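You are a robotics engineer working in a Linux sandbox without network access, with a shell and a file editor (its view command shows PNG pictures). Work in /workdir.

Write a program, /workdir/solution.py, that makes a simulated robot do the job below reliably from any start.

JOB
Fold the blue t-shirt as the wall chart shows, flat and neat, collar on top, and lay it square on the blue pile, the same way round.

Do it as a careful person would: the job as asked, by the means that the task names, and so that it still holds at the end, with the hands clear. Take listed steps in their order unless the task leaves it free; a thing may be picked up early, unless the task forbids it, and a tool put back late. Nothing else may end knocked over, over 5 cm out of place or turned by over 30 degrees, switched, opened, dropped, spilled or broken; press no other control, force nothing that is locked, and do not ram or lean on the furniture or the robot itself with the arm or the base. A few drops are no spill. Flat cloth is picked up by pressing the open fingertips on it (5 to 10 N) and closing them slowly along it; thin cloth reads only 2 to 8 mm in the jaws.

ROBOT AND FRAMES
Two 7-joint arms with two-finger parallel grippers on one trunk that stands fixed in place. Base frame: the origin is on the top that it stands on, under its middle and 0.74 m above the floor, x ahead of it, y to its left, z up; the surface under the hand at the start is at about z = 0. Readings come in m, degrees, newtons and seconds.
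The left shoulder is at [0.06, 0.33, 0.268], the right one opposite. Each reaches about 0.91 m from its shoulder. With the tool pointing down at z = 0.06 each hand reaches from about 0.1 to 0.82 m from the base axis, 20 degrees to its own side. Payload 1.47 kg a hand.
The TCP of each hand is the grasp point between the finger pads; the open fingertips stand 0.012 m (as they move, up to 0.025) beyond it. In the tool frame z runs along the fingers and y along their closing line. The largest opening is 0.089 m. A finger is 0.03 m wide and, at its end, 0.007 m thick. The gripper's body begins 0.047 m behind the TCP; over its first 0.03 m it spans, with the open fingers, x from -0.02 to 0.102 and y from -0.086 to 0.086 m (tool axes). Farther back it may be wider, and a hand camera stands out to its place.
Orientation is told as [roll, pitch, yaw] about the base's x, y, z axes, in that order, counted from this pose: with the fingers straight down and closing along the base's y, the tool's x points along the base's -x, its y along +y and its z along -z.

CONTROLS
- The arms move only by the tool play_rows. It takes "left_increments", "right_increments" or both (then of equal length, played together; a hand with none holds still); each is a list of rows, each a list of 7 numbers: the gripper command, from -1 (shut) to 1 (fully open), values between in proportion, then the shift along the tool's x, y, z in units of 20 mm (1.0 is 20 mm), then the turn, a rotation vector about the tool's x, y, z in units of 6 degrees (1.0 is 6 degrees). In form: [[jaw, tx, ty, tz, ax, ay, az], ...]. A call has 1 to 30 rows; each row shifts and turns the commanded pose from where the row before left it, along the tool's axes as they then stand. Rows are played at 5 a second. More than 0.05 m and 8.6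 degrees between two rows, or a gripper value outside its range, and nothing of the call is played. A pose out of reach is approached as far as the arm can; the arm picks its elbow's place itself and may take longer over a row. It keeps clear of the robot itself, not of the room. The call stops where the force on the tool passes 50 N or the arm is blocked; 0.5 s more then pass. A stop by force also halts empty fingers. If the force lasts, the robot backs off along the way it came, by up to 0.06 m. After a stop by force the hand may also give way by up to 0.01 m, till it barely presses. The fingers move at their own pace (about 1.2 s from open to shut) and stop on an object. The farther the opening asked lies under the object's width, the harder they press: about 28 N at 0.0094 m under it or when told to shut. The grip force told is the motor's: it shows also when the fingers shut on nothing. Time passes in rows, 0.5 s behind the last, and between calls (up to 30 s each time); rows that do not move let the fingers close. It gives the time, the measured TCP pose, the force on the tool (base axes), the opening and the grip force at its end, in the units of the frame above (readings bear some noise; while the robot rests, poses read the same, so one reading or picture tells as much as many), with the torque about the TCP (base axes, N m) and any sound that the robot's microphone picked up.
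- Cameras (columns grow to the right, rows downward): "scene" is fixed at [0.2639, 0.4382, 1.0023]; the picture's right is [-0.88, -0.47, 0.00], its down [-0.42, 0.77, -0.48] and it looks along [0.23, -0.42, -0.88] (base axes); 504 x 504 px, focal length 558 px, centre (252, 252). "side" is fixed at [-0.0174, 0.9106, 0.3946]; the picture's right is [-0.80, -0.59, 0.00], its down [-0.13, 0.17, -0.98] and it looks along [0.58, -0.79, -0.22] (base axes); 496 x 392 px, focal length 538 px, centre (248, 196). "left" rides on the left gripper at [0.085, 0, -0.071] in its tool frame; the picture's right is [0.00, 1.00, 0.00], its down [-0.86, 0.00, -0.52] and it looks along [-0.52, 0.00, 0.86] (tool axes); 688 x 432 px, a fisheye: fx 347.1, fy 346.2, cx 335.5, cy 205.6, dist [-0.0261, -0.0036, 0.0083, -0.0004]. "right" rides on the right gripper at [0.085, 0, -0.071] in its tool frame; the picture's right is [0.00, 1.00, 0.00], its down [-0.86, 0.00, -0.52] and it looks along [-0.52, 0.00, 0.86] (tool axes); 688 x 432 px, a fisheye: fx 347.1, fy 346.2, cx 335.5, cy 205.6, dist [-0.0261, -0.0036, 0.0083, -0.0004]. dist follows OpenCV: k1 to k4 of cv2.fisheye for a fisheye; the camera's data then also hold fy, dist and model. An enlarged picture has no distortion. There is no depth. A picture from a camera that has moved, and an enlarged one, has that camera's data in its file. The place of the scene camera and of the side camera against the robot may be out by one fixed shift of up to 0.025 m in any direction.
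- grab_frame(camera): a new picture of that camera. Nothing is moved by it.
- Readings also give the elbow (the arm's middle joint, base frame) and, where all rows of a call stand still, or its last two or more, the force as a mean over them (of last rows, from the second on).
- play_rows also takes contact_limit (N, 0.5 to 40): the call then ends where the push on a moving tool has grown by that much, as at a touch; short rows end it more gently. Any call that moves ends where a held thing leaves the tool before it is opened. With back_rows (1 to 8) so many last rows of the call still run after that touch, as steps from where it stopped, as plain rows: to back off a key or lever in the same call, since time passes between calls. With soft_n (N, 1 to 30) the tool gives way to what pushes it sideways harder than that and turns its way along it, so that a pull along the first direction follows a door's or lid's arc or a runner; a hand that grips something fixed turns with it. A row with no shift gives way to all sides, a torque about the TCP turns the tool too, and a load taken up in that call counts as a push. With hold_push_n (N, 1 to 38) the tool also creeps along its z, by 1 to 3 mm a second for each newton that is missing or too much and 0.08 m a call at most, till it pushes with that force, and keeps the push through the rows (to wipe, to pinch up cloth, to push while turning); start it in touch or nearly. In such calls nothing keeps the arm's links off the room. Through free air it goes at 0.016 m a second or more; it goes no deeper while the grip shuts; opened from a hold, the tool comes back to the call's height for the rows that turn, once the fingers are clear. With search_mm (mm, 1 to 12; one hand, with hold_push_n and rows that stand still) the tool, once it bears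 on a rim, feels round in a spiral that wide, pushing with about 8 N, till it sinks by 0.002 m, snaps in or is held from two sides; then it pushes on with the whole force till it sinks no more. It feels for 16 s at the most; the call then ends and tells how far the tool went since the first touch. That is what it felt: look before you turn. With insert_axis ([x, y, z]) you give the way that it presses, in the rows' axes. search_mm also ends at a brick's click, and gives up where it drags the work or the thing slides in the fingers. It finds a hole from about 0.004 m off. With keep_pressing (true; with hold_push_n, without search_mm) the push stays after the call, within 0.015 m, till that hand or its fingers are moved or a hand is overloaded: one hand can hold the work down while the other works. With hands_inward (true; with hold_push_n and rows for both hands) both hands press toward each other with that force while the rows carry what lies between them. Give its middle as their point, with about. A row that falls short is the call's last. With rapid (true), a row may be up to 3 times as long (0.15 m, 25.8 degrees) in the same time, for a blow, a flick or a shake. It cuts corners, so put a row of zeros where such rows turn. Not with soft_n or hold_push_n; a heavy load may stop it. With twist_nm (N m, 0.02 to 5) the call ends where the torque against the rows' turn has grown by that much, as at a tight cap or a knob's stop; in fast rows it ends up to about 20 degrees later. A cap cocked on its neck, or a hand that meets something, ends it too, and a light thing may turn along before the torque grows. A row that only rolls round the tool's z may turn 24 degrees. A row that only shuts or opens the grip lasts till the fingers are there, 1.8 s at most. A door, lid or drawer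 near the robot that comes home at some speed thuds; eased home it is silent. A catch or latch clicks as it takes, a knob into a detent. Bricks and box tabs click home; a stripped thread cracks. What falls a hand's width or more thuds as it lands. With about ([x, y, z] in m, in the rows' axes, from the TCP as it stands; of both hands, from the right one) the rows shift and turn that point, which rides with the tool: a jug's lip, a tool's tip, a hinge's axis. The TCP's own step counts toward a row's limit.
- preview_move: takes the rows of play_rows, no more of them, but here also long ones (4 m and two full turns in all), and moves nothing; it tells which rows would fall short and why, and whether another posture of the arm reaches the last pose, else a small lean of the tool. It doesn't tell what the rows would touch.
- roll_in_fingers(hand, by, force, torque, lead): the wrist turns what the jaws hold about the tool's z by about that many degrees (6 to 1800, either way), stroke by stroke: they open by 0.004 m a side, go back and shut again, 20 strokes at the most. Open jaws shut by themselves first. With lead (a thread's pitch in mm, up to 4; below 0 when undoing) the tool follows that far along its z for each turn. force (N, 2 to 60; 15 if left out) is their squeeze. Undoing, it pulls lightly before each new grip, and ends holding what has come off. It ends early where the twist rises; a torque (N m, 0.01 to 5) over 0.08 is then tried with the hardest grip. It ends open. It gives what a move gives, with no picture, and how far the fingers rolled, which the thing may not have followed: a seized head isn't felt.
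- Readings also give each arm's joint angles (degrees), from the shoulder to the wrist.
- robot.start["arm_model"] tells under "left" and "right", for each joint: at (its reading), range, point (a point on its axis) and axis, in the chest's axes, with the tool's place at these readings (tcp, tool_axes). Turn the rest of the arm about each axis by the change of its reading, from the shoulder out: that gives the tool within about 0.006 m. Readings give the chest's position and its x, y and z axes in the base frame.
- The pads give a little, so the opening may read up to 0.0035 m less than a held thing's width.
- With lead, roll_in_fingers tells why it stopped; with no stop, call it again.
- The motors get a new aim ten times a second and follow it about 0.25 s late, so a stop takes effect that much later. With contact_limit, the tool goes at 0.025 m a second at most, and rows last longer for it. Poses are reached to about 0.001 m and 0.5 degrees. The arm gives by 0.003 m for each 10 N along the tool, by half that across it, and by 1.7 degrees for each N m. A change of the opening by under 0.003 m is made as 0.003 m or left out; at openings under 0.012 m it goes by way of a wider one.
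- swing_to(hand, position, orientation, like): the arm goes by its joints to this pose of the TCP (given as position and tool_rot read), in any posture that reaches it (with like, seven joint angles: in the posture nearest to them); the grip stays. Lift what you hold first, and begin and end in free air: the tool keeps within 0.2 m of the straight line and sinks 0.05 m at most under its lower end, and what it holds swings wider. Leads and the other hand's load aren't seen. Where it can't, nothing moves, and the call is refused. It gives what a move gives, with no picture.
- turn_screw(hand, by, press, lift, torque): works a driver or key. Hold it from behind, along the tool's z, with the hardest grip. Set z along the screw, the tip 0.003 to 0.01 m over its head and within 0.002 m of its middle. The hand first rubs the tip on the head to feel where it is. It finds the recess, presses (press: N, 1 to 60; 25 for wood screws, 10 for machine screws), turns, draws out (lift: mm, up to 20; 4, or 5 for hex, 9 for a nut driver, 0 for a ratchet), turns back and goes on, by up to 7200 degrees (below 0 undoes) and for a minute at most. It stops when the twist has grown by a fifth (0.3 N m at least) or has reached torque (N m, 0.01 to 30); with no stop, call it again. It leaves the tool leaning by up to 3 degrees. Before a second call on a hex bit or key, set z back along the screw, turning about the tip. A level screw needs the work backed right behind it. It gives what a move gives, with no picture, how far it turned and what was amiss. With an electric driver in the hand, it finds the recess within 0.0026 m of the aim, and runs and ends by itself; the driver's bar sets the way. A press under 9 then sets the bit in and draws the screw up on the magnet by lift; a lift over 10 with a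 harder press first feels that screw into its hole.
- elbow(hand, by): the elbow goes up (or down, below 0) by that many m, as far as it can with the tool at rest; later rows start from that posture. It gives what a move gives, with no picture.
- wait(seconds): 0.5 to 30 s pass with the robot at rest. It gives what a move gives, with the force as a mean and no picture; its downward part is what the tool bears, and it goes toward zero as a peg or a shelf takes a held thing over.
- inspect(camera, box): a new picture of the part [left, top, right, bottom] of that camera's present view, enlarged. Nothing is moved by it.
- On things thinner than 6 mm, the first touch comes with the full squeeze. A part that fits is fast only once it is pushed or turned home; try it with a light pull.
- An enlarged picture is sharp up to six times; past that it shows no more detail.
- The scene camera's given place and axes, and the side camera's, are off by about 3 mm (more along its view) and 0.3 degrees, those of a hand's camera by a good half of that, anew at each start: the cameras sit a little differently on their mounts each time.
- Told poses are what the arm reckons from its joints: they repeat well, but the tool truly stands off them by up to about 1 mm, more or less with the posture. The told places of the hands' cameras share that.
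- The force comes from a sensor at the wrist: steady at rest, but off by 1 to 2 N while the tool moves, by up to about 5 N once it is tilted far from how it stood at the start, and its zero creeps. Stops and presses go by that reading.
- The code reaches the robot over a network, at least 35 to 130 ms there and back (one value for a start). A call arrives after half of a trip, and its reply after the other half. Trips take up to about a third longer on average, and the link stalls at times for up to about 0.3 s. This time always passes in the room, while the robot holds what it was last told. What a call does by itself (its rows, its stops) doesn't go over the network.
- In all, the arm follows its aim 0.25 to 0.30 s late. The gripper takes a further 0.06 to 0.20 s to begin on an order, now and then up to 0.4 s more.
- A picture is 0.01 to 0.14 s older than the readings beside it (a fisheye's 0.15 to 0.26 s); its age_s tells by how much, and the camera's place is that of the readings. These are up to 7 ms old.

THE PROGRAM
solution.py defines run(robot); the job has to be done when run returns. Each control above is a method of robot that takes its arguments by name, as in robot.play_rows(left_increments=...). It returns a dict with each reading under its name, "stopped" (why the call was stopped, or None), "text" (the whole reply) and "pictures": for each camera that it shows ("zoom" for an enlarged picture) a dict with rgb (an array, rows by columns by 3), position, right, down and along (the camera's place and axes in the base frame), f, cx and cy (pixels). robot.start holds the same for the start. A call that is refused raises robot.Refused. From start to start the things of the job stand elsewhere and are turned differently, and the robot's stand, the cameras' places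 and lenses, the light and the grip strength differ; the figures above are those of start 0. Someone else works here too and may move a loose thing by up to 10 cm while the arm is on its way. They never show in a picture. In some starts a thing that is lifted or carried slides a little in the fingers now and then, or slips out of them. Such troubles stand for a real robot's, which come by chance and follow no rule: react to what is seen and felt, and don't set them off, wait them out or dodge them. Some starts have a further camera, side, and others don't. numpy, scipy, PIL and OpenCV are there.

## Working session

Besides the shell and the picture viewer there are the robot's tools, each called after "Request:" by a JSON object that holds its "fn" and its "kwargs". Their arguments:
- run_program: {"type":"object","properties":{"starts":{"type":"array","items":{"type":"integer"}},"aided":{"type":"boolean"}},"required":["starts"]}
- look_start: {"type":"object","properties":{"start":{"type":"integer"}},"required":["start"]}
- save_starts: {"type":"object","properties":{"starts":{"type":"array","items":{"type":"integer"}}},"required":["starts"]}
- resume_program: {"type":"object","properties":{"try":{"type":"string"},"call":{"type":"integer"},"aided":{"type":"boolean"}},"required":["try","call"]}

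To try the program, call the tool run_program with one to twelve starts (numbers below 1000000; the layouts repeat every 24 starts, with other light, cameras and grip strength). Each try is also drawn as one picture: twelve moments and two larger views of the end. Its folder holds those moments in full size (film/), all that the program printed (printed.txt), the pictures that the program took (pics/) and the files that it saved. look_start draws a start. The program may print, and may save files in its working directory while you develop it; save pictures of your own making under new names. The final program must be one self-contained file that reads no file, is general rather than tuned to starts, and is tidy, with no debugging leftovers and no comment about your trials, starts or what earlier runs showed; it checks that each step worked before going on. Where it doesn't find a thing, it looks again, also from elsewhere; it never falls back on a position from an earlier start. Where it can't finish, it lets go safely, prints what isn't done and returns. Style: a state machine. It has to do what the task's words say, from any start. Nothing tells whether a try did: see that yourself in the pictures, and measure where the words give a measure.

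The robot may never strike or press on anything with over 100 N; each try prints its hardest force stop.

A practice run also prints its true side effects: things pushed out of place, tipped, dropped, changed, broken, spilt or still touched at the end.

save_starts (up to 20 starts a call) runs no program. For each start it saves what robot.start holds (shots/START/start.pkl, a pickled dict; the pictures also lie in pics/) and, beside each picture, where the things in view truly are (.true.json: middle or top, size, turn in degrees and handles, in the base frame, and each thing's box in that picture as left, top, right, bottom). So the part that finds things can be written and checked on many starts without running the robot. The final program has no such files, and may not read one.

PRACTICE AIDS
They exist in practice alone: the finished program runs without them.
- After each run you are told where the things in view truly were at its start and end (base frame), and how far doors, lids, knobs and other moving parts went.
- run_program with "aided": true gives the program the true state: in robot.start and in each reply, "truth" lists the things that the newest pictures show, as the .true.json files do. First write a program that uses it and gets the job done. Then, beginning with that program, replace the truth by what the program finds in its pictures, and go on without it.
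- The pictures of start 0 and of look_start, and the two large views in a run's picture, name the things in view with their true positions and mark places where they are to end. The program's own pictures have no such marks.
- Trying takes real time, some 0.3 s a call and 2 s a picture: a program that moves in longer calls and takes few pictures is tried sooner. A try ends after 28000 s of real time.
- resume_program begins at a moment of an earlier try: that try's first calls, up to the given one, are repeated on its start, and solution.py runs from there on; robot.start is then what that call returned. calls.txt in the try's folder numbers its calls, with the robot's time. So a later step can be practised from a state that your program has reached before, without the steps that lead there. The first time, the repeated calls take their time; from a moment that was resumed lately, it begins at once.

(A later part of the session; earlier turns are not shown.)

```bash
cd /workdir; cat lib/moves.py lib/see.py lib/pile.py
```

```text
ANY_SIDE = (0, 90, 180, 270)
HEM_FOLD = 0
ALL_FOLDS = (1, -1, HEM_FOLD)
CREASE = 0.088
PACKET = np.array([0.208, 0.183])
FOLD_AT = 0.243
SIDE_BITE, HEM_BITE, PACKET_BITE = 0.018, 0.022, 0.032
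PACKET_GAP, PACKET_TILT = 0.054, 10.0
HEM_INSET, PACKET_INSET = 0.015, 0.025
TAUT = 0.002
DRAW_LAG = 0.012
IMPOSSIBLE = -0.5


def in_frames(frames, pts):
    """Points (stage, 3) of each of the frames (..., 3) in the base frame."""
    pts = np.asarray(pts, float)
    xy = frames[..., None, :2] + turned(pts[:, :2], frames[..., 2:])
    return np.concatenate([xy, np.broadcast_to(pts[:, 2:], xy.shape[:-1] + (1,))], -1)


def pinch_at(point, inward, z=0.003, gap=GAP):
    """The two stages of a pinch at this point that sweeps the cloth inward."""
    return [(*np.subtract(point, np.multiply(inward, gap / 2)), z), (*point, z)]


def line_of(deg):
    """A heading from the right hand to the left one, counted so that it never jumps while the arms are uncrossed."""
    return (deg + 90) % 360 - 90


def lay_stages(hang, drag=0.04):
    """The way of a hand that lays cloth of this length down along x, ending at the origin."""
    return np.array([(hang + drag + 0.02, 0, hang + 0.02), (0.05, 0, 0.035), (0, 0, 0.012)])


def cover(polygon):
    """Points on the rim of a shape and inside it."""
    rim = resample(np.asarray(polygon, float), 0.035, closed=True)
    return np.vstack([rim, polygon, (rim[::2] + rim.mean(0)) / 2, (3 * rim[1::2] + rim.mean(0)) / 4, rim.mean(0)])


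def overall(must, *wishes):
    """One score from the room that a move leaves and the room left for what is to follow."""
    terms = np.minimum([must, *wishes], 0.03)
    return terms.min(0) + 0.1 * terms.sum(0) - (must < 0.003)


def graspable(room, frames, point, middle):
    """The room left with the left hand pinching at this point of the frames, toward x = middle, and the right one at its mirror image."""
    stages = np.array(pinch_at(point, unit([middle - point[0], -point[1]])))
    left, right = (in_frames(frames, stages * [1, side, 1]) for side in (1, -1))
    return most(pair_paths(room, left, right, frames[..., 2:] + 90 * np.sign(point[1]), sides=ANY_SIDE))


def either_hand(room, a, b, line, lean=UPRIGHT):
    """Ways for the hands along a and b, whichever takes which; line is the heading from b to a."""
    line = line + np.zeros(a.shape[:-1])
    return pair_paths(room, a, b, line, lean) + pair_paths(room, b, a, line + 180, lean)


def side_fold(room, poses, side, starts=((0.02, BODY - SIDE_BITE), (0.31, 0.18)), ends=(0.042, -0.012), tops=(0.016, 0.018)):
    """Ways to take one side of the shirt by hem and sleeve, at starts, and to lay it over as far as ends, at the heights tops."""
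    arcs = []
    for (u, v), end, top in zip(starts, ends, tops):
        rise = 0.35 * (v - end)
        over = [(u, side * (v + share * (end - v)), z) for share, z in ((0.33, 0.003 + rise), (0.67, top + rise), (1, top))]
        arcs.append(in_frames(poses, pinch_at((u, side * v), (0, -side)) + over))
    return either_hand(room, arcs[1], arcs[0], poses[..., 2:])


def scooping(room, poses, arcs, most):
    """The lean along the poses that sets the outer fingers on the table when the inner ones stand on cloth, as far as the wall allows."""
    from_wall = np.min([room.from_tall[cell(arc[..., :1, :])] for arc in arcs], 0)
    return toward(poses[..., 2:]) * ((np.arange(arcs[0].shape[-2]) < 3) * np.clip((from_wall - 0.08) * 400, 0, most))[..., None]


def hem_fold(room, poses, starts=((HEM_BITE, CREASE - HEM_INSET), (HEM_BITE, HEM_INSET - CREASE)), end=(LENGTH, 0.0)):
    """Ways to take the hem by its corners, at starts, and to lay its middle on end."""
    half = (starts[0][1] - starts[1][1]) / 2 + TAUT
    arcs = []
    for (u, v), side in zip(starts, (1, -1)):
        far, to = end[0] - u, end[1] + side * half
        over = [(u + 0.004, v + side * TAUT, 0.022), (u + 0.42 * far, (v + to) / 2, 0.42 * far), (u + 0.58 * far, (v + to) / 2, 0.42 * far),
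                (end[0] - 0.03, to, 0.044), (end[0], to, 0.014)]
        arcs.append(in_frames(poses, pinch_at((u, v), (1, 0), 0.004) + over))
    lean = scooping(room, poses, arcs, 7)
    back = toward(poses[..., 2:]) * np.array([0, 0, 0, 0, 10, 25, 25])[:, None]
    return either_hand(room, *arcs, poses[..., 2:] + 90, lean) + [(paths, spare - 0.003) for paths, spare in either_hand(room, *arcs, poses[..., 2:] + 90, lean + back)]


def turn_over(room, poses, pile, size=PACKET, starts=[(FOLD_AT + PACKET_BITE, side * (CREASE - PACKET_INSET)) for side in (1, -1)]):
    """Ways to lift the folded shirt by its fold, at starts, and to lay it face up on the pile, drawing it a little toward the fold."""
    hang = size[0] + 0.026 - PACKET_BITE
    high = hang + PILE_TOP + 0.035
    rest, drag = PACKET_BITE - 0.015 - size[0] / 2, 0.04
    poses, pile = np.broadcast_arrays(poses, pile)
    arcs = []
    for (u, v), side in zip(starts, (1, -1)):
        wide = v + side * TAUT
        up = pinch_at((u, v), (1, 0), 0.004, PACKET_GAP) + [(u + 0.01, wide, 0.025), (u + 0.55 * hang, wide, 0.7 * hang), (u + 0.75 * hang, wide, high)]
        down = [(rest + hang + drag, -wide, high), (rest + hang + drag - 0.02, -wide, PILE_TOP + hang - 0.01),
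                (rest + drag + 0.03, -wide, PILE_TOP + 0.054), (rest, -wide, PILE_TOP + 0.014)]
        arcs.append(np.concatenate([in_frames(poses, up), in_frames(pile, down)], -2))
    lines = np.where(np.arange(9) < 5, line_of(poses[..., 2:] - 90), line_of(pile[..., 2:] + 90))
    ways = []
    for paths, spare in pair_paths(room, *arcs[::-1], lines, scooping(room, poses, arcs, PACKET_TILT)):
        askew = np.max([np.abs(q[..., -1, 3] - q[..., 0, 3] - lines[..., -1] + lines[..., 0]) for q in paths.values()], 0)
        ways.append((paths, np.minimum(spare, AMPLE - 0.002 * askew)))
    return ways


def draw_ways(room, pose, targets, grips, way):
    """Ways to slide the cloth from pose to targets by the two points grips of its edge that faces along way."""
    middle = np.array([LENGTH / 2, 0])
    shares, heights = np.array([0, 0, 0.03, 0.5, 0.97, 1]), np.array([0.004, 0.004, 0.014, 0.014, 0.014, 0.01])
    ahead = np.outer([GAP / 2, 0, 0, DRAW_LAG, DRAW_LAG, DRAW_LAG], way)
    turn = pose[2] + shares * wrap(targets[:, 2:] - pose[2])
    centre = placed(middle, pose) + shares[:, None] * (targets[:, None, :2] + turned(middle, targets[:, 2:]) - placed(middle, pose))
    a, b = (np.dstack([centre + turned(grip + ahead - middle, turn), heights + 0 * turn]) for grip in np.asarray(grips))
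    return either_hand(room, a, b, turn + heading(np.subtract(*grips)))


def middle_of(poses):
    return poses[..., :2] + LENGTH / 2 * toward(poses[..., 2])


def merit(ways, enough=0.022):
    """What a step is worth, from the room that its best way leaves: 0 at best."""
    spare = most(ways)
    return np.where(spare < 0.003, IMPOSSIBLE, 0.6 * np.minimum(spare - enough, 0))


def without(folds, fold):
    return tuple(other for other in folds if other != fold)


def shape_with(folds):
    """The shirt's outline while these folds are still to be made: a side (1 is along its y, -1 against it) or the hem."""
    if not folds:
        return rectangle(PACKET) + [FOLD_AT + PACKET[0] / 2, 0]
    return np.clip(WHOLE, [0, -0.205 if -1 in folds else -CREASE], [LENGTH, 0.205 if 1 in folds else CREASE])


class Hold:
    """The shirt as it hangs from two points of its pattern: x runs down, y toward the left hand's point."""

    def __init__(self, left, right):
        self.middle, self.across = (left + right) / 2, unit(left - right)
        self.sense = np.sign((np.array([LENGTH / 2, 0]) - self.middle) @ turned(self.across, -90))
        self.down = turned(self.across, -90) * self.sense

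    def __call__(self, pts):
        return (pts - self.middle) @ np.array([self.down, self.across]).T

    def laid(self, frames, side):
        """Poses of the pattern once it is laid in the frames, the left hand on this side of their x."""
        origin = frames[..., :2] + turned(self(np.zeros(2)) * [1, side], frames[..., 2])
        return np.concatenate([origin, wrap(frames[..., 2:] + heading([self.down[0], side * self.across[0]]))], -1)

    def frames(self, poses, side):
        """The frames in which to lay the shirt for its pattern to get these poses."""
        own = self.laid(np.zeros(3), side)
        turn = poses[..., 2] - own[2]
        return np.concatenate([poses[..., :2] - turned(own[:2], turn), turn[..., None]], -1)


def leading_edges(folds):
    """The ways that the shirt can be drawn, each with the two points of its rim that it is taken by."""
    if not folds:
        return [((-1, 0), [(FOLD_AT, side * (CREASE - PACKET_INSET)) for side in (1, -1)]),
                *(((0, side), [(FOLD_AT + u, side * CREASE) for u in (0.17, 0.022)]) for side in (1, -1))]
    wide = {side: BODY if side in folds else CREASE for side in (1, -1)}
    return [((-1, 0), [(0, side * (wide[side] - HEM_INSET)) for side in (1, -1)]),
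            ((1, 0), [(0.41, side * min(wide[side] - HEM_INSET, 0.11)) for side in (1, -1)]),
            *(((0, side), [(0.31, side * 0.2) if side in folds else (0.35, side * CREASE), (0.02, side * wide[side])]) for side in (1, -1))]


class Table:
    """Where cloth can lie, and the berths: poses from which the shirt can be folded and turned onto the pile.

    berths holds, for each set of folds still to be made, poses and their worth, the best first. The worth is 0 at best and falls
    with every tight move and every draw on the way to the pile.
    """

    def __init__(self, room, pile):
        self.room, self.pile = room, pile
        room.put_pile(placed(rectangle(FOLDED + 0.015), pile))
        self.home = np.array([0.36, 0.05])
        self.berths, self.berth_holds = {}, {}
        for folds in ((), (HEM_FOLD,), (1, HEM_FOLD), (-1, HEM_FOLD), ALL_FOLDS):
            reached = [(hand, (u, 0), 0.7) for hand in HANDS for u in (shape_with(folds)[:, 0].min(), 0.31)]
            poses, _ = self.spots(shape_with(folds), np.arange(60, 301, 10.0), reached, keep=50)
            worth = np.concatenate([self.worth(part, folds) for part in np.array_split(poses, 1 + len(poses) // 200)])
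            order = np.argsort(-worth)
            kept = np.r_[order[:200], order[200::4]]
            poses, worth, holds = poses[kept], worth[kept], self.holds(poses[kept], folds)
            for _ in range(3):
                self.berths[folds], self.berth_holds[folds] = (poses, worth), holds
                worth = np.maximum(worth, (self.draws(poses, folds).max(-1) + holds).max(0))
            best = np.argsort(-worth)
            self.berths[folds], self.berth_holds[folds] = (poses[best], worth[best]), holds[:, best]
            log("BERTHS", folds, len(poses), *[f"{poses[k]} {worth[k]:.3f} |" for k in best[[0, 20, -1]]])  #DEV
        self.home = middle_of(self.berths[ALL_FOLDS][0][0])

    def snug(self, poses, folds):
        fit = self.fit(shape_with(folds), poses)
        return 1.5 * (np.minimum(fit, 0.01) - 0.01) + 0.1 * (fit - 0.03)

    def worth(self, poses, folds):
        """What these poses are worth if the next fold, or the turn onto the pile, is made in them."""
        if not folds:
            return merit(turn_over(self.room, poses, self.pile)) + self.snug(poses, folds)
        merits = []
        for fold in without(folds, HEM_FOLD) or folds:
            merits.append(merit(side_fold(self.room, poses, fold) if fold != HEM_FOLD else hem_fold(self.room, poses)))
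            if (possible := merits[-1] > IMPOSSIBLE).any():
                merits[-1][possible] += self.prospect(poses[possible], without(folds, fold))
        return np.max(merits, 0) + self.snug(poses, folds)

    def prospect(self, poses, folds):
        """What these poses are worth if the shirt may first be drawn elsewhere."""
        return np.maximum(self.worth(poses, folds), (self.draws(poses, folds).max(-1) + self.holds(poses, folds)).max(0))

    def holds(self, poses, folds):
        """The merit of taking the shirt in these poses by each of its leading edges."""
        merits = []
        for way, points in leading_edges(folds):
            a, b = (in_frames(poses, pinch_at(point - np.multiply(way, HEM_BITE), np.negative(way))) for point in points)
            merits.append(merit(either_hand(self.room, a, b, poses[:, 2:] + heading(np.subtract(*points))), 0.008))
        return np.array(merits)

    def draws(self, poses, folds):
        """The worth of drawing the shirt by each leading edge from each of the poses to each berth. No part of it may be pushed."""
        (berths, worth), shape = self.berths[folds], shape_with(folds)
        corners = np.c_[(shape.min(0) + shape.max(0)) / 2 + rectangle(np.ptp(shape, axis=0)), np.zeros(4)]
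        moves = turned(in_frames(berths, corners)[..., :2] - in_frames(poses, corners)[:, None, :, :2], -poses[:, 2, None, None])
        far, turn = length(moves)[..., 0], np.abs(wrap(berths[:, 2] - poses[:, 2:]))
        left = worth + self.snug(berths, folds) - (0.012 if folds else 0.02) - 0.03 * far.mean(-1) - 2e-4 * turn - (turn > 42) - (far.max(-1) < 0.03)
        return np.array([left + holds - 0.005 * (way[0] > 0) - np.any(moves @ way < 0.5 * far - 0.008, -1)
                         for (way, _), holds in zip(leading_edges(folds), self.berth_holds[folds])])

    def fit(self, shape, frames):
        """The room that a shape has in each of the frames, less a little for lying far from the best berth."""
        off = length(frames[..., :2] + turned(np.mean(shape, 0), frames[..., 2]) - self.home)[..., 0]
        return np.minimum(self.room.free[cell(frames[..., None, :2] + turned(cover(shape), frames[..., 2:]))].min(-1), 0.03) - 0.1 * np.maximum(off - 0.12, 0)

    def spots(self, shape, headings, reached, keep=10):
        """For each heading the frames in which a shape has most room, and that room.

        reached lists hands, the points of the frame that they have to get to, and how far they may stretch for it.
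        """
        xy = GRID[::10, ::10][self.room.free[::10, ::10] > 0]
        frames = np.concatenate([np.broadcast_to(xy, (len(headings), *xy.shape)), np.broadcast_to(np.reshape(headings, (-1, 1, 1)), (len(headings), len(xy), 1))], -1)
        fit = rank = np.array([self.fit(shape, row) for row in frames])
        for hand, point, far in reached:
            p = frames[..., :2] + turned(point, frames[..., 2])
            d = length(p - SHOULDER[hand][:2])[..., 0]
            rank = np.min([rank, 0.5 * (far - d), d - 0.12, length(p)[..., 0] - 0.07, self.room.from_tall[cell(p)] - 0.025], 0)
        rank = rank - 0.03 * length(frames[..., :2] + turned(np.mean(shape, 0), frames[..., 2]) - self.home)[..., 0]
        best = np.arange(len(headings))[:, None], np.argsort(-rank, 1)[:, :keep]
        good = rank[best] > rank.max() - 0.07
        return frames[best][good], fit[best][good]


CELL = 0.002
ORIGIN = np.array([0.0, -0.55])
CELLS = (430, 650)
GRID = np.moveaxis(np.mgrid[:CELLS[0], :CELLS[1]], 0, -1) * CELL + ORIGIN
FINGER_ROW = 246


def cell(p):
    ij = np.rint((np.asarray(p)[..., :2] - ORIGIN) / CELL).astype(int)
    return np.clip(ij[..., 0], 0, CELLS[0] - 1), np.clip(ij[..., 1], 0, CELLS[1] - 1)


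def turned(pts, deg):
    c, s = np.cos(np.radians(deg)), np.sin(np.radians(deg))
    pts = np.asarray(pts, float)
    return np.stack([pts[..., 0] * c - pts[..., 1] * s, pts[..., 0] * s + pts[..., 1] * c], -1)


def placed(pts, pose):
    """Points of a frame (x, y, heading) in the base frame."""
    return turned(pts, pose[2]) + np.asarray(pose[:2])


def local(pts, pose):
    return turned(np.asarray(pts) - np.asarray(pose[:2]), -pose[2])


def distance_to(mask):
    return cv2.distanceTransform((~mask).astype(np.uint8), cv2.DIST_L2, 5) * CELL


def signed_distance(mask):
    return distance_to(mask) - distance_to(~mask)


def grown(mask, by):
    return distance_to(mask) <= by


def shrunk(mask, by):
    return distance_to(~mask) > by


def pieces(mask):
    """The connected parts of a mask, largest first."""
    _, labels, stats, _ = cv2.connectedComponentsWithStats(mask.astype(np.uint8))
    return [labels == k + 1 for k in np.argsort(-stats[1:, 4])[:12]]


def area(mask):
    return float(mask.sum()) * CELL**2


class View:
    """Hand camera pictures laid on a level plane and sorted by colour."""

    def __init__(self, pictures, z=0.003):
        self.pictures = pictures
        self.rgb = np.zeros((*CELLS, 3), np.float32)
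        best = np.zeros(CELLS)
        for c in pictures:
            uv = project(c, np.dstack([GRID, np.full(CELLS, z)])).astype(np.float32)
            room = np.minimum(np.minimum(uv[..., 1] - 2, FINGER_ROW - uv[..., 1]), np.minimum(uv[..., 0], c["rgb"].shape[1] - uv[..., 0]) - 2)
            top = cv2.remap(np.ascontiguousarray(c["rgb"]), uv[..., 0], uv[..., 1], cv2.INTER_LINEAR)
            self.rgb[room > best] = top[room > best]
            best = np.maximum(best, room)
        self.seen = best > 0
        r, g, b = np.moveaxis(cv2.GaussianBlur(self.rgb, (0, 0), 0.6), -1, 0)
        navy = cv2.morphologyEx(((b > 1.35 * g + 2) & (b > 1.6 * r + 2)).astype(np.uint8), cv2.MORPH_CLOSE, np.ones((3, 3))) > 0
        core = shrunk(navy, 0.006)
        around = distance_to(core)
        warm, green, light = np.log((r + 4) / (b + 4)), np.log((g + 4) / np.sqrt((r + 4) * (b + 4))), np.log(g + 4)
        ring = self.seen & (around > 0.025) & (around < 0.08) & (GRID[..., 0] > 0.12)
        warm, green, light = (v - np.median(v[ring if ring.any() else self.seen]) for v in (warm, green, light))
        navy &= grown((warm < -1.0) & (light < -0.9), 0.005)
        gold = (warm > 0.33) & (green > 0.06) & (light > -0.9) & (around < 0.045)
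        self.cloth = ndimage.binary_opening(ndimage.binary_fill_holes(ndimage.binary_closing(navy | gold, iterations=2)))
        self.gold = gold & self.cloth
        self.red = (r > 1.7 * g + 15) & self.cloth
        self.ink = self.cloth & ~navy & shrunk(self.cloth, 0.005) | self.gold
        warm, green = (cv2.GaussianBlur(v, (0, 0), 1.3) for v in (warm, green))
        glare = np.maximum((self.rgb[..., 0] - 190) / 400, np.clip(0.6 * (light - 0.1), 0, 0.07))
        self.bare = self.seen & (warm > -0.11 - glare) & (warm < 0.28) & (np.abs(green) < 0.07) & (light > -1.1)


class Room:
    """Distances to what stands round the work, and the lean that keeps a hand off the tall things."""

    def __init__(self, bare, blue):
        floor = bare | grown(blue, 0.014)
        floor = cv2.morphologyEx(floor.astype(np.uint8), cv2.MORPH_CLOSE, np.ones((2, 2))) > 0
        floor = pieces(shrunk(floor, 0.004))[0]
        taken = grown(shrunk(~grown(floor, 0.004), 0.003), 0.003)
        from_base = np.min([length(GRID - SHOULDER[hand][:2])[..., 0] - BASE_RADIUS for hand in HANDS] + [length(GRID)[..., 0] - MAST_RADIUS], 0)
        off_robot = (GRID[..., 0] > 0.08) & (from_base > 0.045)
        tall = np.any([piece for piece in pieces(taken) if area(piece) > 0.03], 0) & off_robot
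        inside = np.pad(np.ones(np.subtract(CELLS, 2), bool), 1)
        self.from_tall = signed_distance(tall)
        self.from_loose = signed_distance(taken & ~tall & off_robot | ~inside & (GRID[..., 0] > 0.03))
        self.from_any = np.minimum(signed_distance(taken | (from_base < 0) | (GRID[..., 0] < 0.03)), self.from_loose - 0.025)
        slope = np.stack(np.gradient(ndimage.gaussian_filter(self.from_tall, 5), CELL), -1)
        self.shy = -slope * np.clip((0.1 - self.from_tall) * 400, 0, 28)[..., None]
        self.from_low = self.free = None
        self.barred = []

    def put_pile(self, outline):
        """Enter the pile: free is the room for cloth, from_low the room for fingers on the table."""
        from_pile = signed_distance(filled(outline))
        self.free, self.from_low = np.minimum(self.from_any, from_pile), np.minimum(self.from_loose, from_pile)




PRINT_ON_PILE = np.array([-0.037, 0.004])
WORD_SLANT = 1.5
PILE_TOP = 0.042


def prints(view):
    """Poses of the whole chest prints in view: the middle of the gold word, heading for the red star."""
    found = []
    for piece in pieces(grown(view.gold, 0.008)):
        word = GRID[piece & view.gold]
        if not 0.0017 < len(word) * CELL**2 < 0.0042:
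            continue
        middle = word.mean(0)
        star = GRID[view.red]
        star = star[np.abs(length(star - middle)[:, 0] - 0.042) < 0.016]
        if len(star) > 30:
            short = np.linalg.eigh(np.cov(word.T))[1][:, 0]
            found.append(np.array([*middle, heading(short * np.sign(short @ (star.mean(0) - middle))) - WORD_SLANT]))
    return found


def find_pile(view, last=None):
    best = None
    for pose in prints(view):
        pose[:2] = placed(-PRINT_ON_PILE, pose)
        inside, around = (filled(placed(rectangle(FOLDED + more), pose)) for more in (-0.03, 0.09))
        score = view.cloth[inside].mean() - view.cloth[around & ~grown(inside, 0.035)].mean()
        if last is not None:
            score += 1 - np.linalg.norm(pose[:2] - last[:2]) / 0.12
        if score > 0.6 and (best is None or score > best[0]):
            best = score, pose
    return last if best is None else best[1]


def shadow_of(pose, eye):
    """The cells of a view from eye that the pile hides."""
    foot = placed(rectangle(FOLDED + 0.026), pose)
    top = eye[:2] + (foot - eye[:2]) * eye[2] / (eye[2] - PILE_TOP)
    return filled(cv2.convexHull(np.vstack([foot, top]).astype(np.float32))[:, 0])
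```

```bash
cd /workdir; cat lib/shirt.py; cat t28.py; cat t26.py; cat t12.py
```

```text
FLIP = np.array([1, -1])
LENGTH, BODY = 0.436, 0.157
FOLDED = np.array([0.229, 0.189])
HEM, ARMPIT, CUFF, SLEEVE, SEAM = np.array([(0, BODY), (0.255, 0.16), (0.243, 0.196), (0.321, 0.246), (0.393, 0.139)])
HALF = np.array([(0, 0), HEM, ARMPIT, CUFF, SLEEVE, (0.36, 0.195), SEAM, (0.422, 0.066), (LENGTH, 0.052), (0.425, 0.03), (0.421, 0)])
WHOLE = np.vstack([HALF[::-1] * FLIP, HALF[1:]])
WORD = np.array([0.282, 0.0])


def resample(pts, step, closed=False):
    pts = np.vstack([pts, pts[:1]]) if closed else np.asarray(pts)
    s = np.r_[0, np.cumsum(np.linalg.norm(np.diff(pts, axis=0), axis=1))]
    t = np.linspace(0, s[-1], int(s[-1] / step) + 1, endpoint=not closed)
    return np.stack([np.interp(t, s, pts[:, k]) for k in (0, 1)], -1)


def normals(pts, span):
    """Outward normals of a closed rim that runs anticlockwise."""
    d = np.roll(pts, -span, 0) - np.roll(pts, span, 0)
    return turned(d / (length(d) + 1e-12), -90)


def filled(polygon):
    mask = np.zeros(CELLS, np.uint8)
    cv2.fillPoly(mask, [np.rint((np.asarray(polygon) - ORIGIN) / CELL).astype(np.int32)[:, ::-1]], 1)
    return mask > 0


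def rectangle(size):
    return np.array([(-1, -1), (1, -1), (1, 1), (-1, 1)]) * np.asarray(size) / 2


class Pattern:
    """The rim of a flat shape, in its own frame."""

    def __init__(self, polygon):
        self.polygon = np.asarray(polygon, float)[::-1] if cv2.contourArea(np.float32(polygon), True) < 0 else np.asarray(polygon, float)
        self.pts = resample(self.polygon, 0.008, closed=True)
        self.normal = normals(self.pts, 1)
        self.outside = distance_to(filled(self.polygon + [0.2, 0.1]))

    def beyond(self, pts):
        return self.outside[cell(pts + [0.2, 0.1])]


class Outline:
    """The rim of a patch of cloth, and fits of patterns to it."""

    def __init__(self, mask):
        self.mask = mask
        rim = max(cv2.findContours(mask.astype(np.uint8), cv2.RETR_EXTERNAL, cv2.CHAIN_APPROX_NONE)[0], key=len)[:, 0, ::-1]
        rim = ndimage.gaussian_filter1d(rim * CELL + ORIGIN, 1.0, axis=0, mode="wrap")
        if cv2.contourArea(np.float32(rim), True) < 0:
            rim = rim[::-1]
        self.pts = resample(rim, CELL, closed=True)
        self.normal = normals(self.pts, 4)
        self.pts += self.normal * CELL / 2
        index = np.full(CELLS, -1)
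        index[cell(self.pts)] = np.arange(len(self.pts))
        self.nearest = index[tuple(ndimage.distance_transform_edt(index < 0, return_distances=False, return_indices=True))]
        self.area = area(mask)
        self.middle = GRID[mask].mean(0)
        self.inside = GRID[::8, ::8][mask[::8, ::8]]

    def gaps(self, pts, nrm):
        k = self.nearest[cell(pts)]
        return k, np.linalg.norm(self.pts[k] - pts, axis=-1), np.sum(self.normal[k] * nrm, -1)

    def match(self, pattern, poses, slack=0.009):
        """How well each point of a pattern's rim lies on this rim, from 0 to 1."""
        poses = np.asarray(poses)[..., None, :]
        _, d, agree = self.gaps(turned(pattern.pts, poses[..., 2]) + poses[..., :2], turned(pattern.normal, poses[..., 2]))
        return np.clip((agree - 0.6) / 0.3, 0, 1) / (1 + (d / slack) ** 3)

    def score(self, pattern, poses, slack=0.009):
        poses = np.asarray(poses)
        spill = pattern.beyond(turned(self.inside - poses[..., None, :2], -poses[..., 2:]))
        return self.match(pattern, poses, slack).mean(-1) - np.minimum(spill / 0.03, 1).mean(-1)

    def settle(self, pattern, pose, part=slice(None)):
        """Slide a pattern, or a part of it, from pose onto the rim."""
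        pose = np.array(pose, float)
        for reach in (0.025, 0.02, 0.015, 0.012, 0.01, 0.01):
            p, n = placed(pattern.pts[part], pose), turned(pattern.normal[part], pose[2])
            k, d, agree = self.gaps(p, n)
            w = (agree > 0.75) / (1 + (d / reach) ** 2) ** 2
            mid = p.mean(0)
            J = np.column_stack([n, np.sum(turned(p - mid, 90) * n, 1)])
            x = np.linalg.solve(J.T @ (J * w[:, None]) + np.diag([0.1, 0.1, 0.001]), J.T @ (w * np.sum((self.pts[k] - p) * n, 1)))
            pose = np.array([*(mid + turned(pose[:2] - mid, np.degrees(x[2])) + x[:2]), wrap(pose[2] + np.degrees(x[2]))])
        return pose

    def find(self, pattern):
        """Fits of a pattern anywhere on the rim, as score and pose, the best first."""
        p, n = self.pts[::5], self.normal[::5]
        a, m = pattern.pts[::9], pattern.normal[::9]
        turn = np.degrees(np.arctan2(n[:, 1], n[:, 0])[:, None] - np.arctan2(m[:, 1], m[:, 0])).ravel()
        poses = np.c_[np.repeat(p, len(a), 0) - turned(np.tile(a, (len(p), 1)), turn), turn]
        poses = poses[pattern.beyond(turned(self.middle - poses[:, :2], -poses[:, 2])) == 0]
        poses = poses[np.argsort(-self.score(pattern, poses, 0.016))]
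        fits = []
        while len(poses) and len(fits) < 10:
            pose = self.settle(pattern, poses[0])
            fits.append((float(self.score(pattern, pose)), pose))
            poses = poses[(np.abs(wrap(poses[:, 2] - poses[0, 2])) > 12) | (length(poses[:, :2] - poses[0, :2])[:, 0] > 0.05)]
        return sorted(fits, key=lambda fit: -fit[0])


SHIRT = Pattern(WHOLE[1:])
from t25 import *
import re,glob
from t12 import setup
def parts(hand,q):
    P,A=fk(hand,q); el,wr=P[3],P[4]; corner=wr+A[4]*((el-wr)@A[4]); j7=P[6]; back=j7+A[6]*((wr-j7)@A[6])
    return dict(j3=P[2],elbow=el,corner=corner,mid=(corner+wr)/2,wrist=wr,back=back,flange=j7,tcp=P[7]),A
rooms={}
def room_of(n):
    if n%24 not in rooms:
        try: rooms[n%24]=setup(n%24)[1]
        except Exception: rooms[n%24]=None
    return rooms[n%24]
if __name__=='__main__':
 for d in sorted(glob.glob('runs/016_*')+glob.glob('runs/018_*')+glob.glob('runs/02*_*')):
    L=open(d+'/log.txt').readlines(); n=int(d.split('start')[1]); prev=False
    for i,l in enumerate(L):
        if l[0]!='#': continue
        hit=re.search(r'force on|block',l)
        if hit and not prev and 'short' in L[i+1]:
            J=[np.array(x.split(','),float) for x in re.findall(r'array\(\[([^\]]*)\]',L[i+1])]
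            if len(J)!=2: continue
            room=room_of(n); why=re.search(r'\((\w+) hand\): (the arm was blocked( \([^)]*\))?|the force)',l)
            print(d[5:],l.split()[0],l.split()[3],why[1],why[2][8:])
            for hand,q in zip(HANDS,J):
                p,A=parts(hand,q)
                print('    ',hand[0],q.astype(int),*[f"{k}{np.round(v,2).tolist() if k in('elbow','wrist','tcp') else ''}"+(f"w{room.from_tall[cell(v)]:.3f}" if room and room.from_tall[cell(v)]<.1 else '') for k,v in p.items() if k in('elbow','wrist','tcp') or room and room.from_tall[cell(v)]<.1])
        prev=bool(hit)
from t12 import *
def route(T,pose,folds):
    out=[]; pose=np.array(pose,float)
    for _ in range(14):
        P=pose[None]; w=T.worth(P,folds)[0]; D=T.draws(P,folds)[:,0]+T.holds(P,folds)
        if D.max()>w+1e-6:
            i,j=np.unravel_index(D.argmax(),D.shape); pose=T.berths[folds][0][j]; out.append(f"draw{leading_edges(folds)[i][0]}->{pose.round(2).tolist()} fit {T.fit(shape_with(folds),pose):.3f}"); continue
        if not folds: out.append(f"turn {most(turn_over(T.room,P,T.pile))[0]:.3f}"); break
        o=[(merit(w_)[0]+T.prospect(P,without(folds,f))[0],f,most(w_)[0]) for f in without(folds,HEM_FOLD) or folds for w_ in [side_fold(T.room,P,f) if f else hem_fold(T.room,P)]]
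        _,f,sp=max(o); out.append(f"fold{f} {sp:.3f}"); folds=without(folds,f)
    return ' | '.join(out)
if __name__=='__main__':
  for n in map(int,[a for a in sys.argv[1:] if a!='v']):
    L,room,pile=setup(n); t=time.time(); T=Table(room,pile); print('==',n,round(time.time()-t),'s pile',pile)
    if 'v' in sys.argv:
        for folds,(B,W) in T.berths.items():
            print(folds,' '.join(f"[{B[k][0]:.2f},{B[k][1]:.2f},{B[k][2]:.0f}]{W[k]:.3f}" for h in np.unique(B[:,2]) for k in [np.argmax(B[:,2]==h)] if W[k]>-.3).replace('0.','.'))
    B,W=T.berths[ALL_FOLDS]; print(B[0],W[[0,10,40]],'fit',T.fit(shape_with(ALL_FOLDS),B[0]).round(3),route(T,B[0],ALL_FOLDS),flush=True)
from lib.dev import *
def setup(n):
    if n in SURVEYS: sv=survey(n)
    elif n in (10,15): sv=None
    else: sv=survey(n)
    L=View(sv[:2]); pile=find_pile(View(sv[:2],0.038)); bare=L.bare|(View(sv[2:]).bare if len(sv)>2 else (GRID[...,1]<-.25)&(GRID[...,1]>-.45)&(GRID[...,0]<.55))
    hidden=shadow_of(pile,np.array(sv[0]['position']))
    cloth=L.cloth&~hidden&grown(L.bare&(length(GRID-sv[0]['position'][:2])[...,0]<0.33),0.12)
    return L,Room(bare,pieces(ndimage.binary_opening(cloth))[0]|hidden),pile
if __name__=='__main__':
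  ims=[]
  for n in map(int,sys.argv[1:]):
    L,room,pile=setup(n); t=time.time(); T=Table(room,pile); B,W=T.berths[ALL_FOLDS]; b=B[0]
    F=lambda b:np.round([most(w) for w in (side_fold(room,b,1),side_fold(room,b,-1),hem_fold(room,b),turn_over(room,b,pile))],3)
    print(n,round(time.time()-t),round(pile[2]),b,'fit',T.fit(shape_with(ALL_FOLDS),b).round(3),F(b),W[[0,10,40]],np.unique(B[W>W.max()-.012,2]).astype(int),'end',T.berths[()][0][0],T.berths[()][1][0].round(3))
    im=L.rgb.copy(); im[room.from_tall<0]*=.5
    ims.append(show(im,box=(0,.85,-.45,.64),k=.6,text=str(n),marks=[(placed(SHIRT.pts,b),(0,0,255))]))
  mont(ims,'v/a.png',6,ims[0].shape[0])
```

```bash
cd /workdir; cat sq.py; python3 sq.py 020; for s in 80 83; do echo == $s; grep -E "^(BERTHS|DRAW|FOLD|CHECK|PACKET|TURN|MISHAP|RELAY|   way|   side|   no|   shortfall)" runs/020_start$s/log.txt | cut -c1-230; done
```

```text
import sys,re,glob
for d in sorted(glob.glob(f'runs/{sys.argv[1]}_start*'),key=lambda d:int(d.split('start')[1])):
    if len(sys.argv)>2 and d.split('start')[1] not in sys.argv[2:]: continue
    out=[]
    for l in open(d+'/log.txt'):
        w=l.split()
        if not w: continue
        if w[0]=='STRING': out.append('str')
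        elif w[0]=='RELAY': out.append(w[1])
        elif w[0]=='JUDGE': out.append('('+(w[1][1:] if w[1]!='unknown' else '?')+')')
        elif w[0]=='FOLD': out.append('F'+(w[2] if w[1]=='side' else 'hem'))
        elif w[0] in('DRAW','SHIFT','TURN','UNFINISHED','ONPILE','MISHAP','LOST','MISSED','POSTURE','PILE','PACKET','Traceback'): out.append(w[0])
        elif w[0][0]=='#' and re.search(r'force|block',l): out.append('!')
    last=[l for l in open(d+'/log.txt') if l[0]=='#'][-1].split()
    print(d.split('start')[1],int(d.split('start')[1])%24,last[1],last[2],' '.join(out))
72 0 [3045s t=520.7] (?) str (?) str (?) str (?) spread (.37) top (.6) side* (.64) side* (.66) top (.62) hem* (.81) F1 DRAW F-1 Fhem PACKET TURN ONPILE
73 1 [3969s t=726.7] (?) str (?) str (?) spread (.45) top (.5) side ! ! (.41) side ! ! ! (.52) top (.59) side (.43) hem* (.46) str (?) str (?) str (?) spread (?) str MISSED (?) spread (.36) top (.58) side* ! MISHAP ! ! LOST (.59) top (.57) hem* ! POSTURE ! POSTURE UNFINISHED
74 2 [3391s t=582.4] (?) str MISSED (?) str (.41) top (.59) hem* ! MISHAP (?) str (?) spread (.54) top (.62) side* ! (.62) top (.58) hem* (.84) F1 F-1 DRAW Fhem PACKET TURN ONPILE
75 3 [2507s t=424.3] (?) str LOST (?) str (?) str (?) spread (.58) side* (.67) side* (.79) F1 F-1 Fhem PACKET DRAW PACKET TURN ONPILE
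78 6 [3718s t=641.1] (?) str (?) str (?) str (?) spread (?) str (.25) top LOST (?) str (?) spread (.56) top (.61) side (.82) side* (.79) F1 DRAW DRAW F-1 Fhem ! PACKET TURN ONPILE
80 8 [4221s t=834.3] (?) str (?) str (?) spread (.25) side (.62) hem* (.52) side (.56) side* LOST (.27) top (.28) str (?) str MISSED LOST (?) str MISSED (?) spread (?) str (?) str (?) spread (.57) hem* (.78) DRAW (.76) F1 DRAW F-1 Fhem PACKET DRAW PACKET DRAW UNFINISHED
81 9 [3814s t=622.4] (?) str (?) str MISSED (?) str (?) spread (.54) top (.59) side* (.67) side* (.81) side* (.75) top (.6) hem* (.56) top (.55) hem* (.83) F-1 F1 Fhem PACKET TURN ONPILE
83 11 [4496s t=819.0] (?) str (?) str (?) spread (?) str (?) str (?) spread (.54) top (.61) hem* (.4) side* (.45) str (?) spread (.48) top (.58) hem* (.63) side* (.78) F1 F-1 DRAW DRAW DRAW Fhem PACKET DRAW PACKET DRAW PACKET DRAW UNFINISHED
85 13 [2577s t=414.5] (?) str LOST (?) str (?) str (?) spread (.5) side* (.53) top (.61) hem* (.83) F-1 F1 Fhem PACKET TURN ONPILE
88 16 [4735s t=762.0] (?) str (?) str (?) str (?) spread (?) str (?) str LOST (?) str (?) spread (.33) top ! (.47) side* (.62) side* (.48) hem* (.51) top ! ! MISHAP (?) str (.3) side* (?) str (?) str (?) str (?) str (?) str (?) spread (.44) top UNFINISHED
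91 19 [3549s t=633.7] (?) str (?) str (?) spread (.35) top (.35) side* (.52) top (.52) side* (.62) side* (.74) top (.64) hem* (.76) F1 DRAW DRAW DRAW F-1 Fhem PACKET TURN ONPILE
94 22 [3812s t=666.0] (?) str MISSED (?) str (?) str (?) spread (.48) top (.41) side* (.51) top (.51) side* (.58) hem* (.68) top (.63) side* (.75) hem* (.69) F1 DRAW F-1 Fhem PACKET TURN ONPILE
== 80
BERTHS () 463 [  0.74   0.21 170.  ] -0.003 | [  0.74   0.19 170.  ] -0.013 | [  0.44   0.45 220.  ] -0.539 |
BERTHS (0,) 413 [  0.6    0.23 170.  ] -0.029 | [  0.56   0.21 170.  ] -0.044 | [  0.64   0.11 220.  ] -0.588 |
BERTHS (1, 0) 410 [  0.58   0.19 140.  ] -0.051 | [  0.54   0.23 150.  ] -0.069 | [  0.72   0.13 190.  ] -0.724 |
BERTHS (-1, 0) 362 [  0.56   0.27 280.  ] -0.057 | [  0.5    0.01 110.  ] -0.084 | [  0.74  -0.03 190.  ] -0.657 |
BERTHS (1, -1, 0) 436 [  0.58   0.03 110.  ] -0.108 | [  0.56  -0.01 110.  ] -0.137 | [  0.66   0.23 210.  ] -0.791 |
RELAY spread [0.429 0.073] [0.501 0.497] [  0.62   0.37 190.  ] 0.039
RELAY side [0.397 0.413] [0.548 0.142] [  0.52   0.37 240.  ] -0.115 expect (array([  0.303,   0.377, -40.226]), np.True_) turns [[-61.0, 0.0, 0.0], [-30.0, 0.0, 0.0]] [[-61.0, 0.0, 0.0], [-30.0, 35.0, 35.0]]
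RELAY hem* [0.391 0.454] [0.2   0.254] [ 0.574 -0.05  99.513] -0.048 expect (array([  0.58,  -0.07, 100.  ]), np.False_) turns [[-44.0, 0.0, 0.0], [-80.0, 24.0, 0.0]] [[-44.0, 0.0, 0.0], [-80.0, 0.0, 0.0]]
RELAY side [0.363 0.193] [ 0.447 -0.085] [  0.68   0.27 180.  ] -0.147 expect (array([ 0.55 ,  0.046, 94.775]), np.True_) turns [[-73.0, 0.0, 0.0], [-90.0, 12.0, 0.0]] [[107.0, 0.0, 0.0], [90.0, 18.0, 5.0]]
RELAY side* [0.28  0.318] [0.403 0.14 ] [  0.67    0.296 174.475] -0.134 expect (array([  0.58,   0.03, 110.  ]), np.False_) turns [[125.0, -9.0, 13.0], [84.0, 14.0, -0.0]] [[125.0, 0.0, 0.0], [84.0, 15.0, 10.0]]
RELAY top [0.514 0.354] [0.441 0.154] [0.4  0.25 0.  ] -0.128 expect (array([ 0.192,  0.289, -3.079]), np.True_) turns [[70.0, 0.0, 0.0], [90.0, 0.0, 0.0]] [[160.0, 0.0, 0.0], [180.0, 0.0, 0.0]]
RELAY spread [0.512 0.061] [0.494 0.47 ] [  0.6    0.31 170.  ] 0.039
RELAY spread [0.434 0.037] [0.496 0.475] [  0.62   0.37 190.  ] 0.039
RELAY hem* [0.324 0.429] [0.397 0.167] [  0.571  -0.072 108.518] -0.033 expect (array([  0.58,  -0.09, 110.  ]), np.False_) turns [[-74.0, 0.0, 0.0], [-161.0, 20.0, 0.0]] [[106.0, 0.0, 0.0], [19.0, 0.0, 0.0]]
   shortfall 0.022
   side 1 [0.026 0.136] [0.348 0.163] 0.163 [0.089 0.087] [-0.045 -0.095]
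   side -1 [0.024 0.13 ] [0.326 0.224] 0.174 [0.089 0.087] [-0.072 -0.083]
DRAW (1, 0) [  0.58   -0.091 109.383] [  0.58   0.03 110.  ] -0.126
   shortfall -0.004
   side 1 [0.026 0.134] [0.348 0.161] 0.161 [0.089 0.087] [ 0.027 -0.096]
   side -1 [0.028 0.136] [0.318 0.217] 0.167 [0.089 0.087] [-0.128 -0.092]
FOLD side 1 -0.083 [[109.0, -3.0, 9.0], [109.0, 0.0, 0.0]] [[109.0, 0.0, 0.0], [109.0, 0.0, 0.0]]
CHECK (-1, 0) [  0.568   0.028 108.663] moved [-0.     0.006] [0.432 0.242] 0.8 [75 80 82 82 81 82 82 84 83 85]
   side -1 [0.033 0.141] [0.322 0.216] 0.166 [0.094 0.088] [-0.119 -0.085]
DRAW (0, 1) [  0.568   0.028 108.663] [  0.52  -0.07 110.  ] -0.093
CHECK (-1, 0) [  0.525  -0.063 110.314] moved [ 0.005 -0.007] [0.429 0.252] 0.8 [ 87  87  87  90  92  94  94  95  96 100]
   side -1 [0.028 0.138] [0.33  0.227] 0.227 [0.09  0.081] [ 0.013 -0.084]
FOLD side -1 -0.076 [[-70.0, 0.0, 0.0], [-70.0, 0.0, 0.0]] [[110.0, -1.0, 2.0], [110.0, 0.0, 0.0]]
CHECK (0,) [  0.529  -0.065 111.743] moved [-0.003 -0.002] [0.433 0.177] 0.92 [86 87 86 88 90 90 90 89 88 90] [89 88 88 88 87 87 87 88 90 91]
   way 0.026 (np.float64(0.026), [[21.0, -6.0, 5.0], [21.0, -13.0, -5.0]], [[21.0, 10.0, 12.0], [21.0, 13.0, 5.0]])
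FOLD hem [0.433 0.177] [0.025 0.07 ] [ 0.021 -0.075] 0.43 0.0
PACKET [  0.445   0.157 113.719] at [ 0.24  -0.004] [0.214 0.184] out 0.004 fill 0.942
   way -0.035 None
DRAW (-1, 0) [  0.542  -0.065 113.719] [  0.58  -0.17 100.  ] -0.133
PACKET [  0.54    0.06  104.422] at [ 0.233 -0.   ] [0.211 0.184] out 0.003 fill 0.961
   way -0.063 None
DRAW (-1, 0) [  0.6    -0.176 104.422] [ 0.58 -0.27 90.  ] -0.128
== 83
BERTHS () 463 [  0.54   0.35 220.  ] -0.008 | [  0.54  -0.03 170.  ] -0.008 | [  0.5   -0.07 180.  ] -0.531 |
BERTHS (0,) 463 [ 0.3  -0.11 90.  ] -0.073 | [ 0.28 -0.07 90.  ] -0.084 | [  0.3    0.21 240.  ] -0.550 |
BERTHS (1, 0) 460 [ 0.3  -0.11 90.  ] -0.079 | [  0.42  -0.07 100.  ] -0.091 | [  0.54  -0.09 150.  ] -0.572 |
BERTHS (-1, 0) 462 [ 0.26 -0.11 90.  ] -0.081 | [ 0.2  -0.05 80.  ] -0.091 | [  0.5   -0.07 150.  ] -0.565 |
BERTHS (1, -1, 0) 434 [  0.32  -0.09 100.  ] -0.097 | [ 0.26 -0.11 80.  ] -0.108 | [  0.4   -0.09 130.  ] -0.583 |
RELAY spread [ 0.292 -0.043] [0.312 0.388] [  0.3    0.19 270.  ] 0.019
   no: left hand would fall short: row 7, 8, 9 (row 7: the arm would meet the robot's body; short by 0.265 m and 12.0 degrees; another posture of the arm reaches the last pose)
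RELAY spread [ 0.3   -0.071] [0.298 0.369] [  0.4    0.09 150.  ] 0.013
RELAY top [0.117 0.085] [0.511 0.29 ] [  0.3    0.19 260.  ] 0.045 expect (array([ 0.24 , -0.124, 79.365]), np.True_) turns [[28.0, 6.0, 3.0], [-10.0, -9.0, 41.0]] [[208.0, 19.0, 10.0], [170.0, 27.0, -0.0]]
RELAY hem* [ 0.387 -0.118] [ 0.111 -0.075] [ 0.219 -0.112 88.824] -0.03 expect (array([ 0.22, -0.13, 90.  ]), np.False_) turns [[-99.0, 0.0, 0.0], [70.0, -4.0, 5.0]] [[-9.0, -17.0, 3.0], [179.0, 0.0, 0.0]]
RELAY side* [0.392 0.213] [ 0.352 -0.103] [  0.472   0.155 193.024] -0.014 expect (array([  0.38,  -0.07, 110.  ]), np.False_) turns [[-97.0, 0.0, 0.0], [-77.0, 0.0, 0.0]] [[173.0, 0.0, 0.0], [193.0, 22.0, 0.0]]
   no: left hand would fall short: row 6, 7, 8, 9 (row 6: the arm would meet the robot's body; short by 0.475 m and 47.0 degrees; another posture of the arm reaches the last pose)
RELAY spread [ 0.286 -0.05 ] [0.296 0.385] [  0.4    0.09 150.  ] 0.013
   no: left hand would fall short: row 2, 6, 7, 8, 9 (row 2: the arm would meet the other arm; short by 0.059 m and 5.0 degrees; another posture of the arm reaches the last pose) right hand would fall short: row 2, 7, 8, 9 (row 2:
RELAY top [0.117 0.139] [0.528 0.276] [  0.28   0.21 270.  ] 0.026 expect (array([ 0.296, -0.1  , 91.909]), np.True_) turns [[18.0, 32.0, 11.0], [-0.0, -1.0, 36.0]] [[198.0, 26.0, 9.0], [180.0, 18.0, 1.0]]
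RELAY hem* [ 0.431 -0.071] [ 0.157 -0.093] [ 0.3   -0.091 88.95 ] -0.006 expect (array([ 0.3 , -0.11, 90.  ]), np.False_) turns [[-175.0, 0.0, 0.0], [-1.0, 0.0, 0.0]] [[5.0, -8.0, -1.0], [179.0, 0.0, 0.0]]
RELAY side* [0.148 0.247] [ 0.172 -0.081] [ 0.291 -0.06  86.979] -0.071 expect (array([  0.5 ,   0.05, 170.  ]), np.False_) turns [[-86.0, -2.0, 33.0], [-3.0, -5.0, 2.0]] [[4.0, 0.0, 0.0], [87.0, 2.0, 0.0]]
   shortfall 0.048
   side 1 [0.022 0.139] [0.348 0.169] 0.169 [0.089 0.087] [ 0.037 -0.145]
   side -1 [0.016 0.133] [0.331 0.223] 0.223 [0.089 0.087] [ 0.016 -0.164]
FOLD side 1 -0.131 [[-11.0, -5.0, 1.0], [-11.0, -3.0, 5.0]] [[169.0, 0.0, 0.0], [169.0, 8.0, 0.0]]
CHECK (-1, 0) [  0.501   0.045 167.451] moved [-0.001  0.006] [0.439 0.243] 0.72 [82 82 83 83 81 80 77 74 73 71]
   side -1 [0.021 0.138] [0.334 0.22 ] 0.22 [0.093 0.093] [ 0.017 -0.164]
FOLD side -1 -0.154 [[-13.0, -19.0, 4.0], [-13.0, 0.0, 0.0]] [[167.0, 23.0, -5.0], [167.0, 16.0, 1.0]]
CHECK (0,) [  0.504   0.048 167.126] moved [-0.002 -0.003] [0.435 0.169] 0.82 [85 85 87 86 84 83 80 79 78 75] [84 84 86 86 86 86 84 83 83 83]
   way -0.048 None
DRAW (0, 1) [  0.504   0.048 167.126] [  0.54  -0.01 180.  ] -0.161
CHECK (0,) [  0.54  -0.01 179.52] moved [ 0. -0.] [0.436 0.173] 0.89 [90 88 86 87 85 85 86 82 83 85] [86 86 88 87 87 87 84 82 84 81]
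   way -0.068 None
DRAW (0, -1) [  0.54  -0.01 179.52] [  0.5    0.23 210.  ] -0.139
CHECK (0,) [   0.496    0.225 -150.127] moved [0.006 0.002] [0.435 0.178] 0.91 [90 90 90 90 90 90 87 83 82 82] [93 90 89 90 90 88 85 86 87 86]
   way -0.048 None
   no: right hand would fall short: row 2, 3, 4, 5, 6, 7, 8, 9 (row 2: joint 7 at its end (1 is at the shoulder); short by 0.16 m and 10.0 degrees; another posture of the arm reaches the last pose)
DRAW (0, -1) [   0.496    0.225 -150.127] [  0.44   0.23 210.  ] -0.101
CHECK (0,) [   0.438    0.239 -149.86 ] moved [-0.002 -0.009] [0.431 0.177] 0.89 [89 90 90 90 90 89 88 83 82 81] [90 89 91 91 90 88 87 87 83 84]
   way -0.005 (np.float64(-0.005), [[120.0, 0.0, 0.0], [91.0, -31.0, -2.0]], [[-60.0, 2.0, -4.0], [-60.0, -22.0, -13.0]])
FOLD hem [0.431 0.177] [0.022 0.074] [ 0.023 -0.073] 0.426 -0.003
PACKET [   0.223    0.118 -147.662] at [ 0.248 -0.004] [0.214 0.182] out 0.003 fill 0.954
   way -0.026 None
DRAW (0, 1) [   0.428    0.248 -147.662] [  0.54   0.23 210.  ] -0.031
PACKET [  0.318   0.107 212.329] at [ 0.253 -0.004] [0.218 0.182] out 0.008 fill 0.928
   way -0.019 None
DRAW (0, -1) [  0.524   0.237 212.329] [  0.54   0.25 210.  ] -0.025
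PACKET [  0.321   0.134 209.692] at [ 0.247 -0.009] [0.215 0.184] out 0.008 fill 0.954
   no: left hand would fall short: row 11 (row 11: the arm would meet the other arm; short by 0.031 m and 0.0 degrees; another posture of the arm reaches the last pose)
   way 0.008 None
DRAW (0, -1) [  0.532   0.255 209.692] [  0.54   0.29 210.  ] -0.025
```

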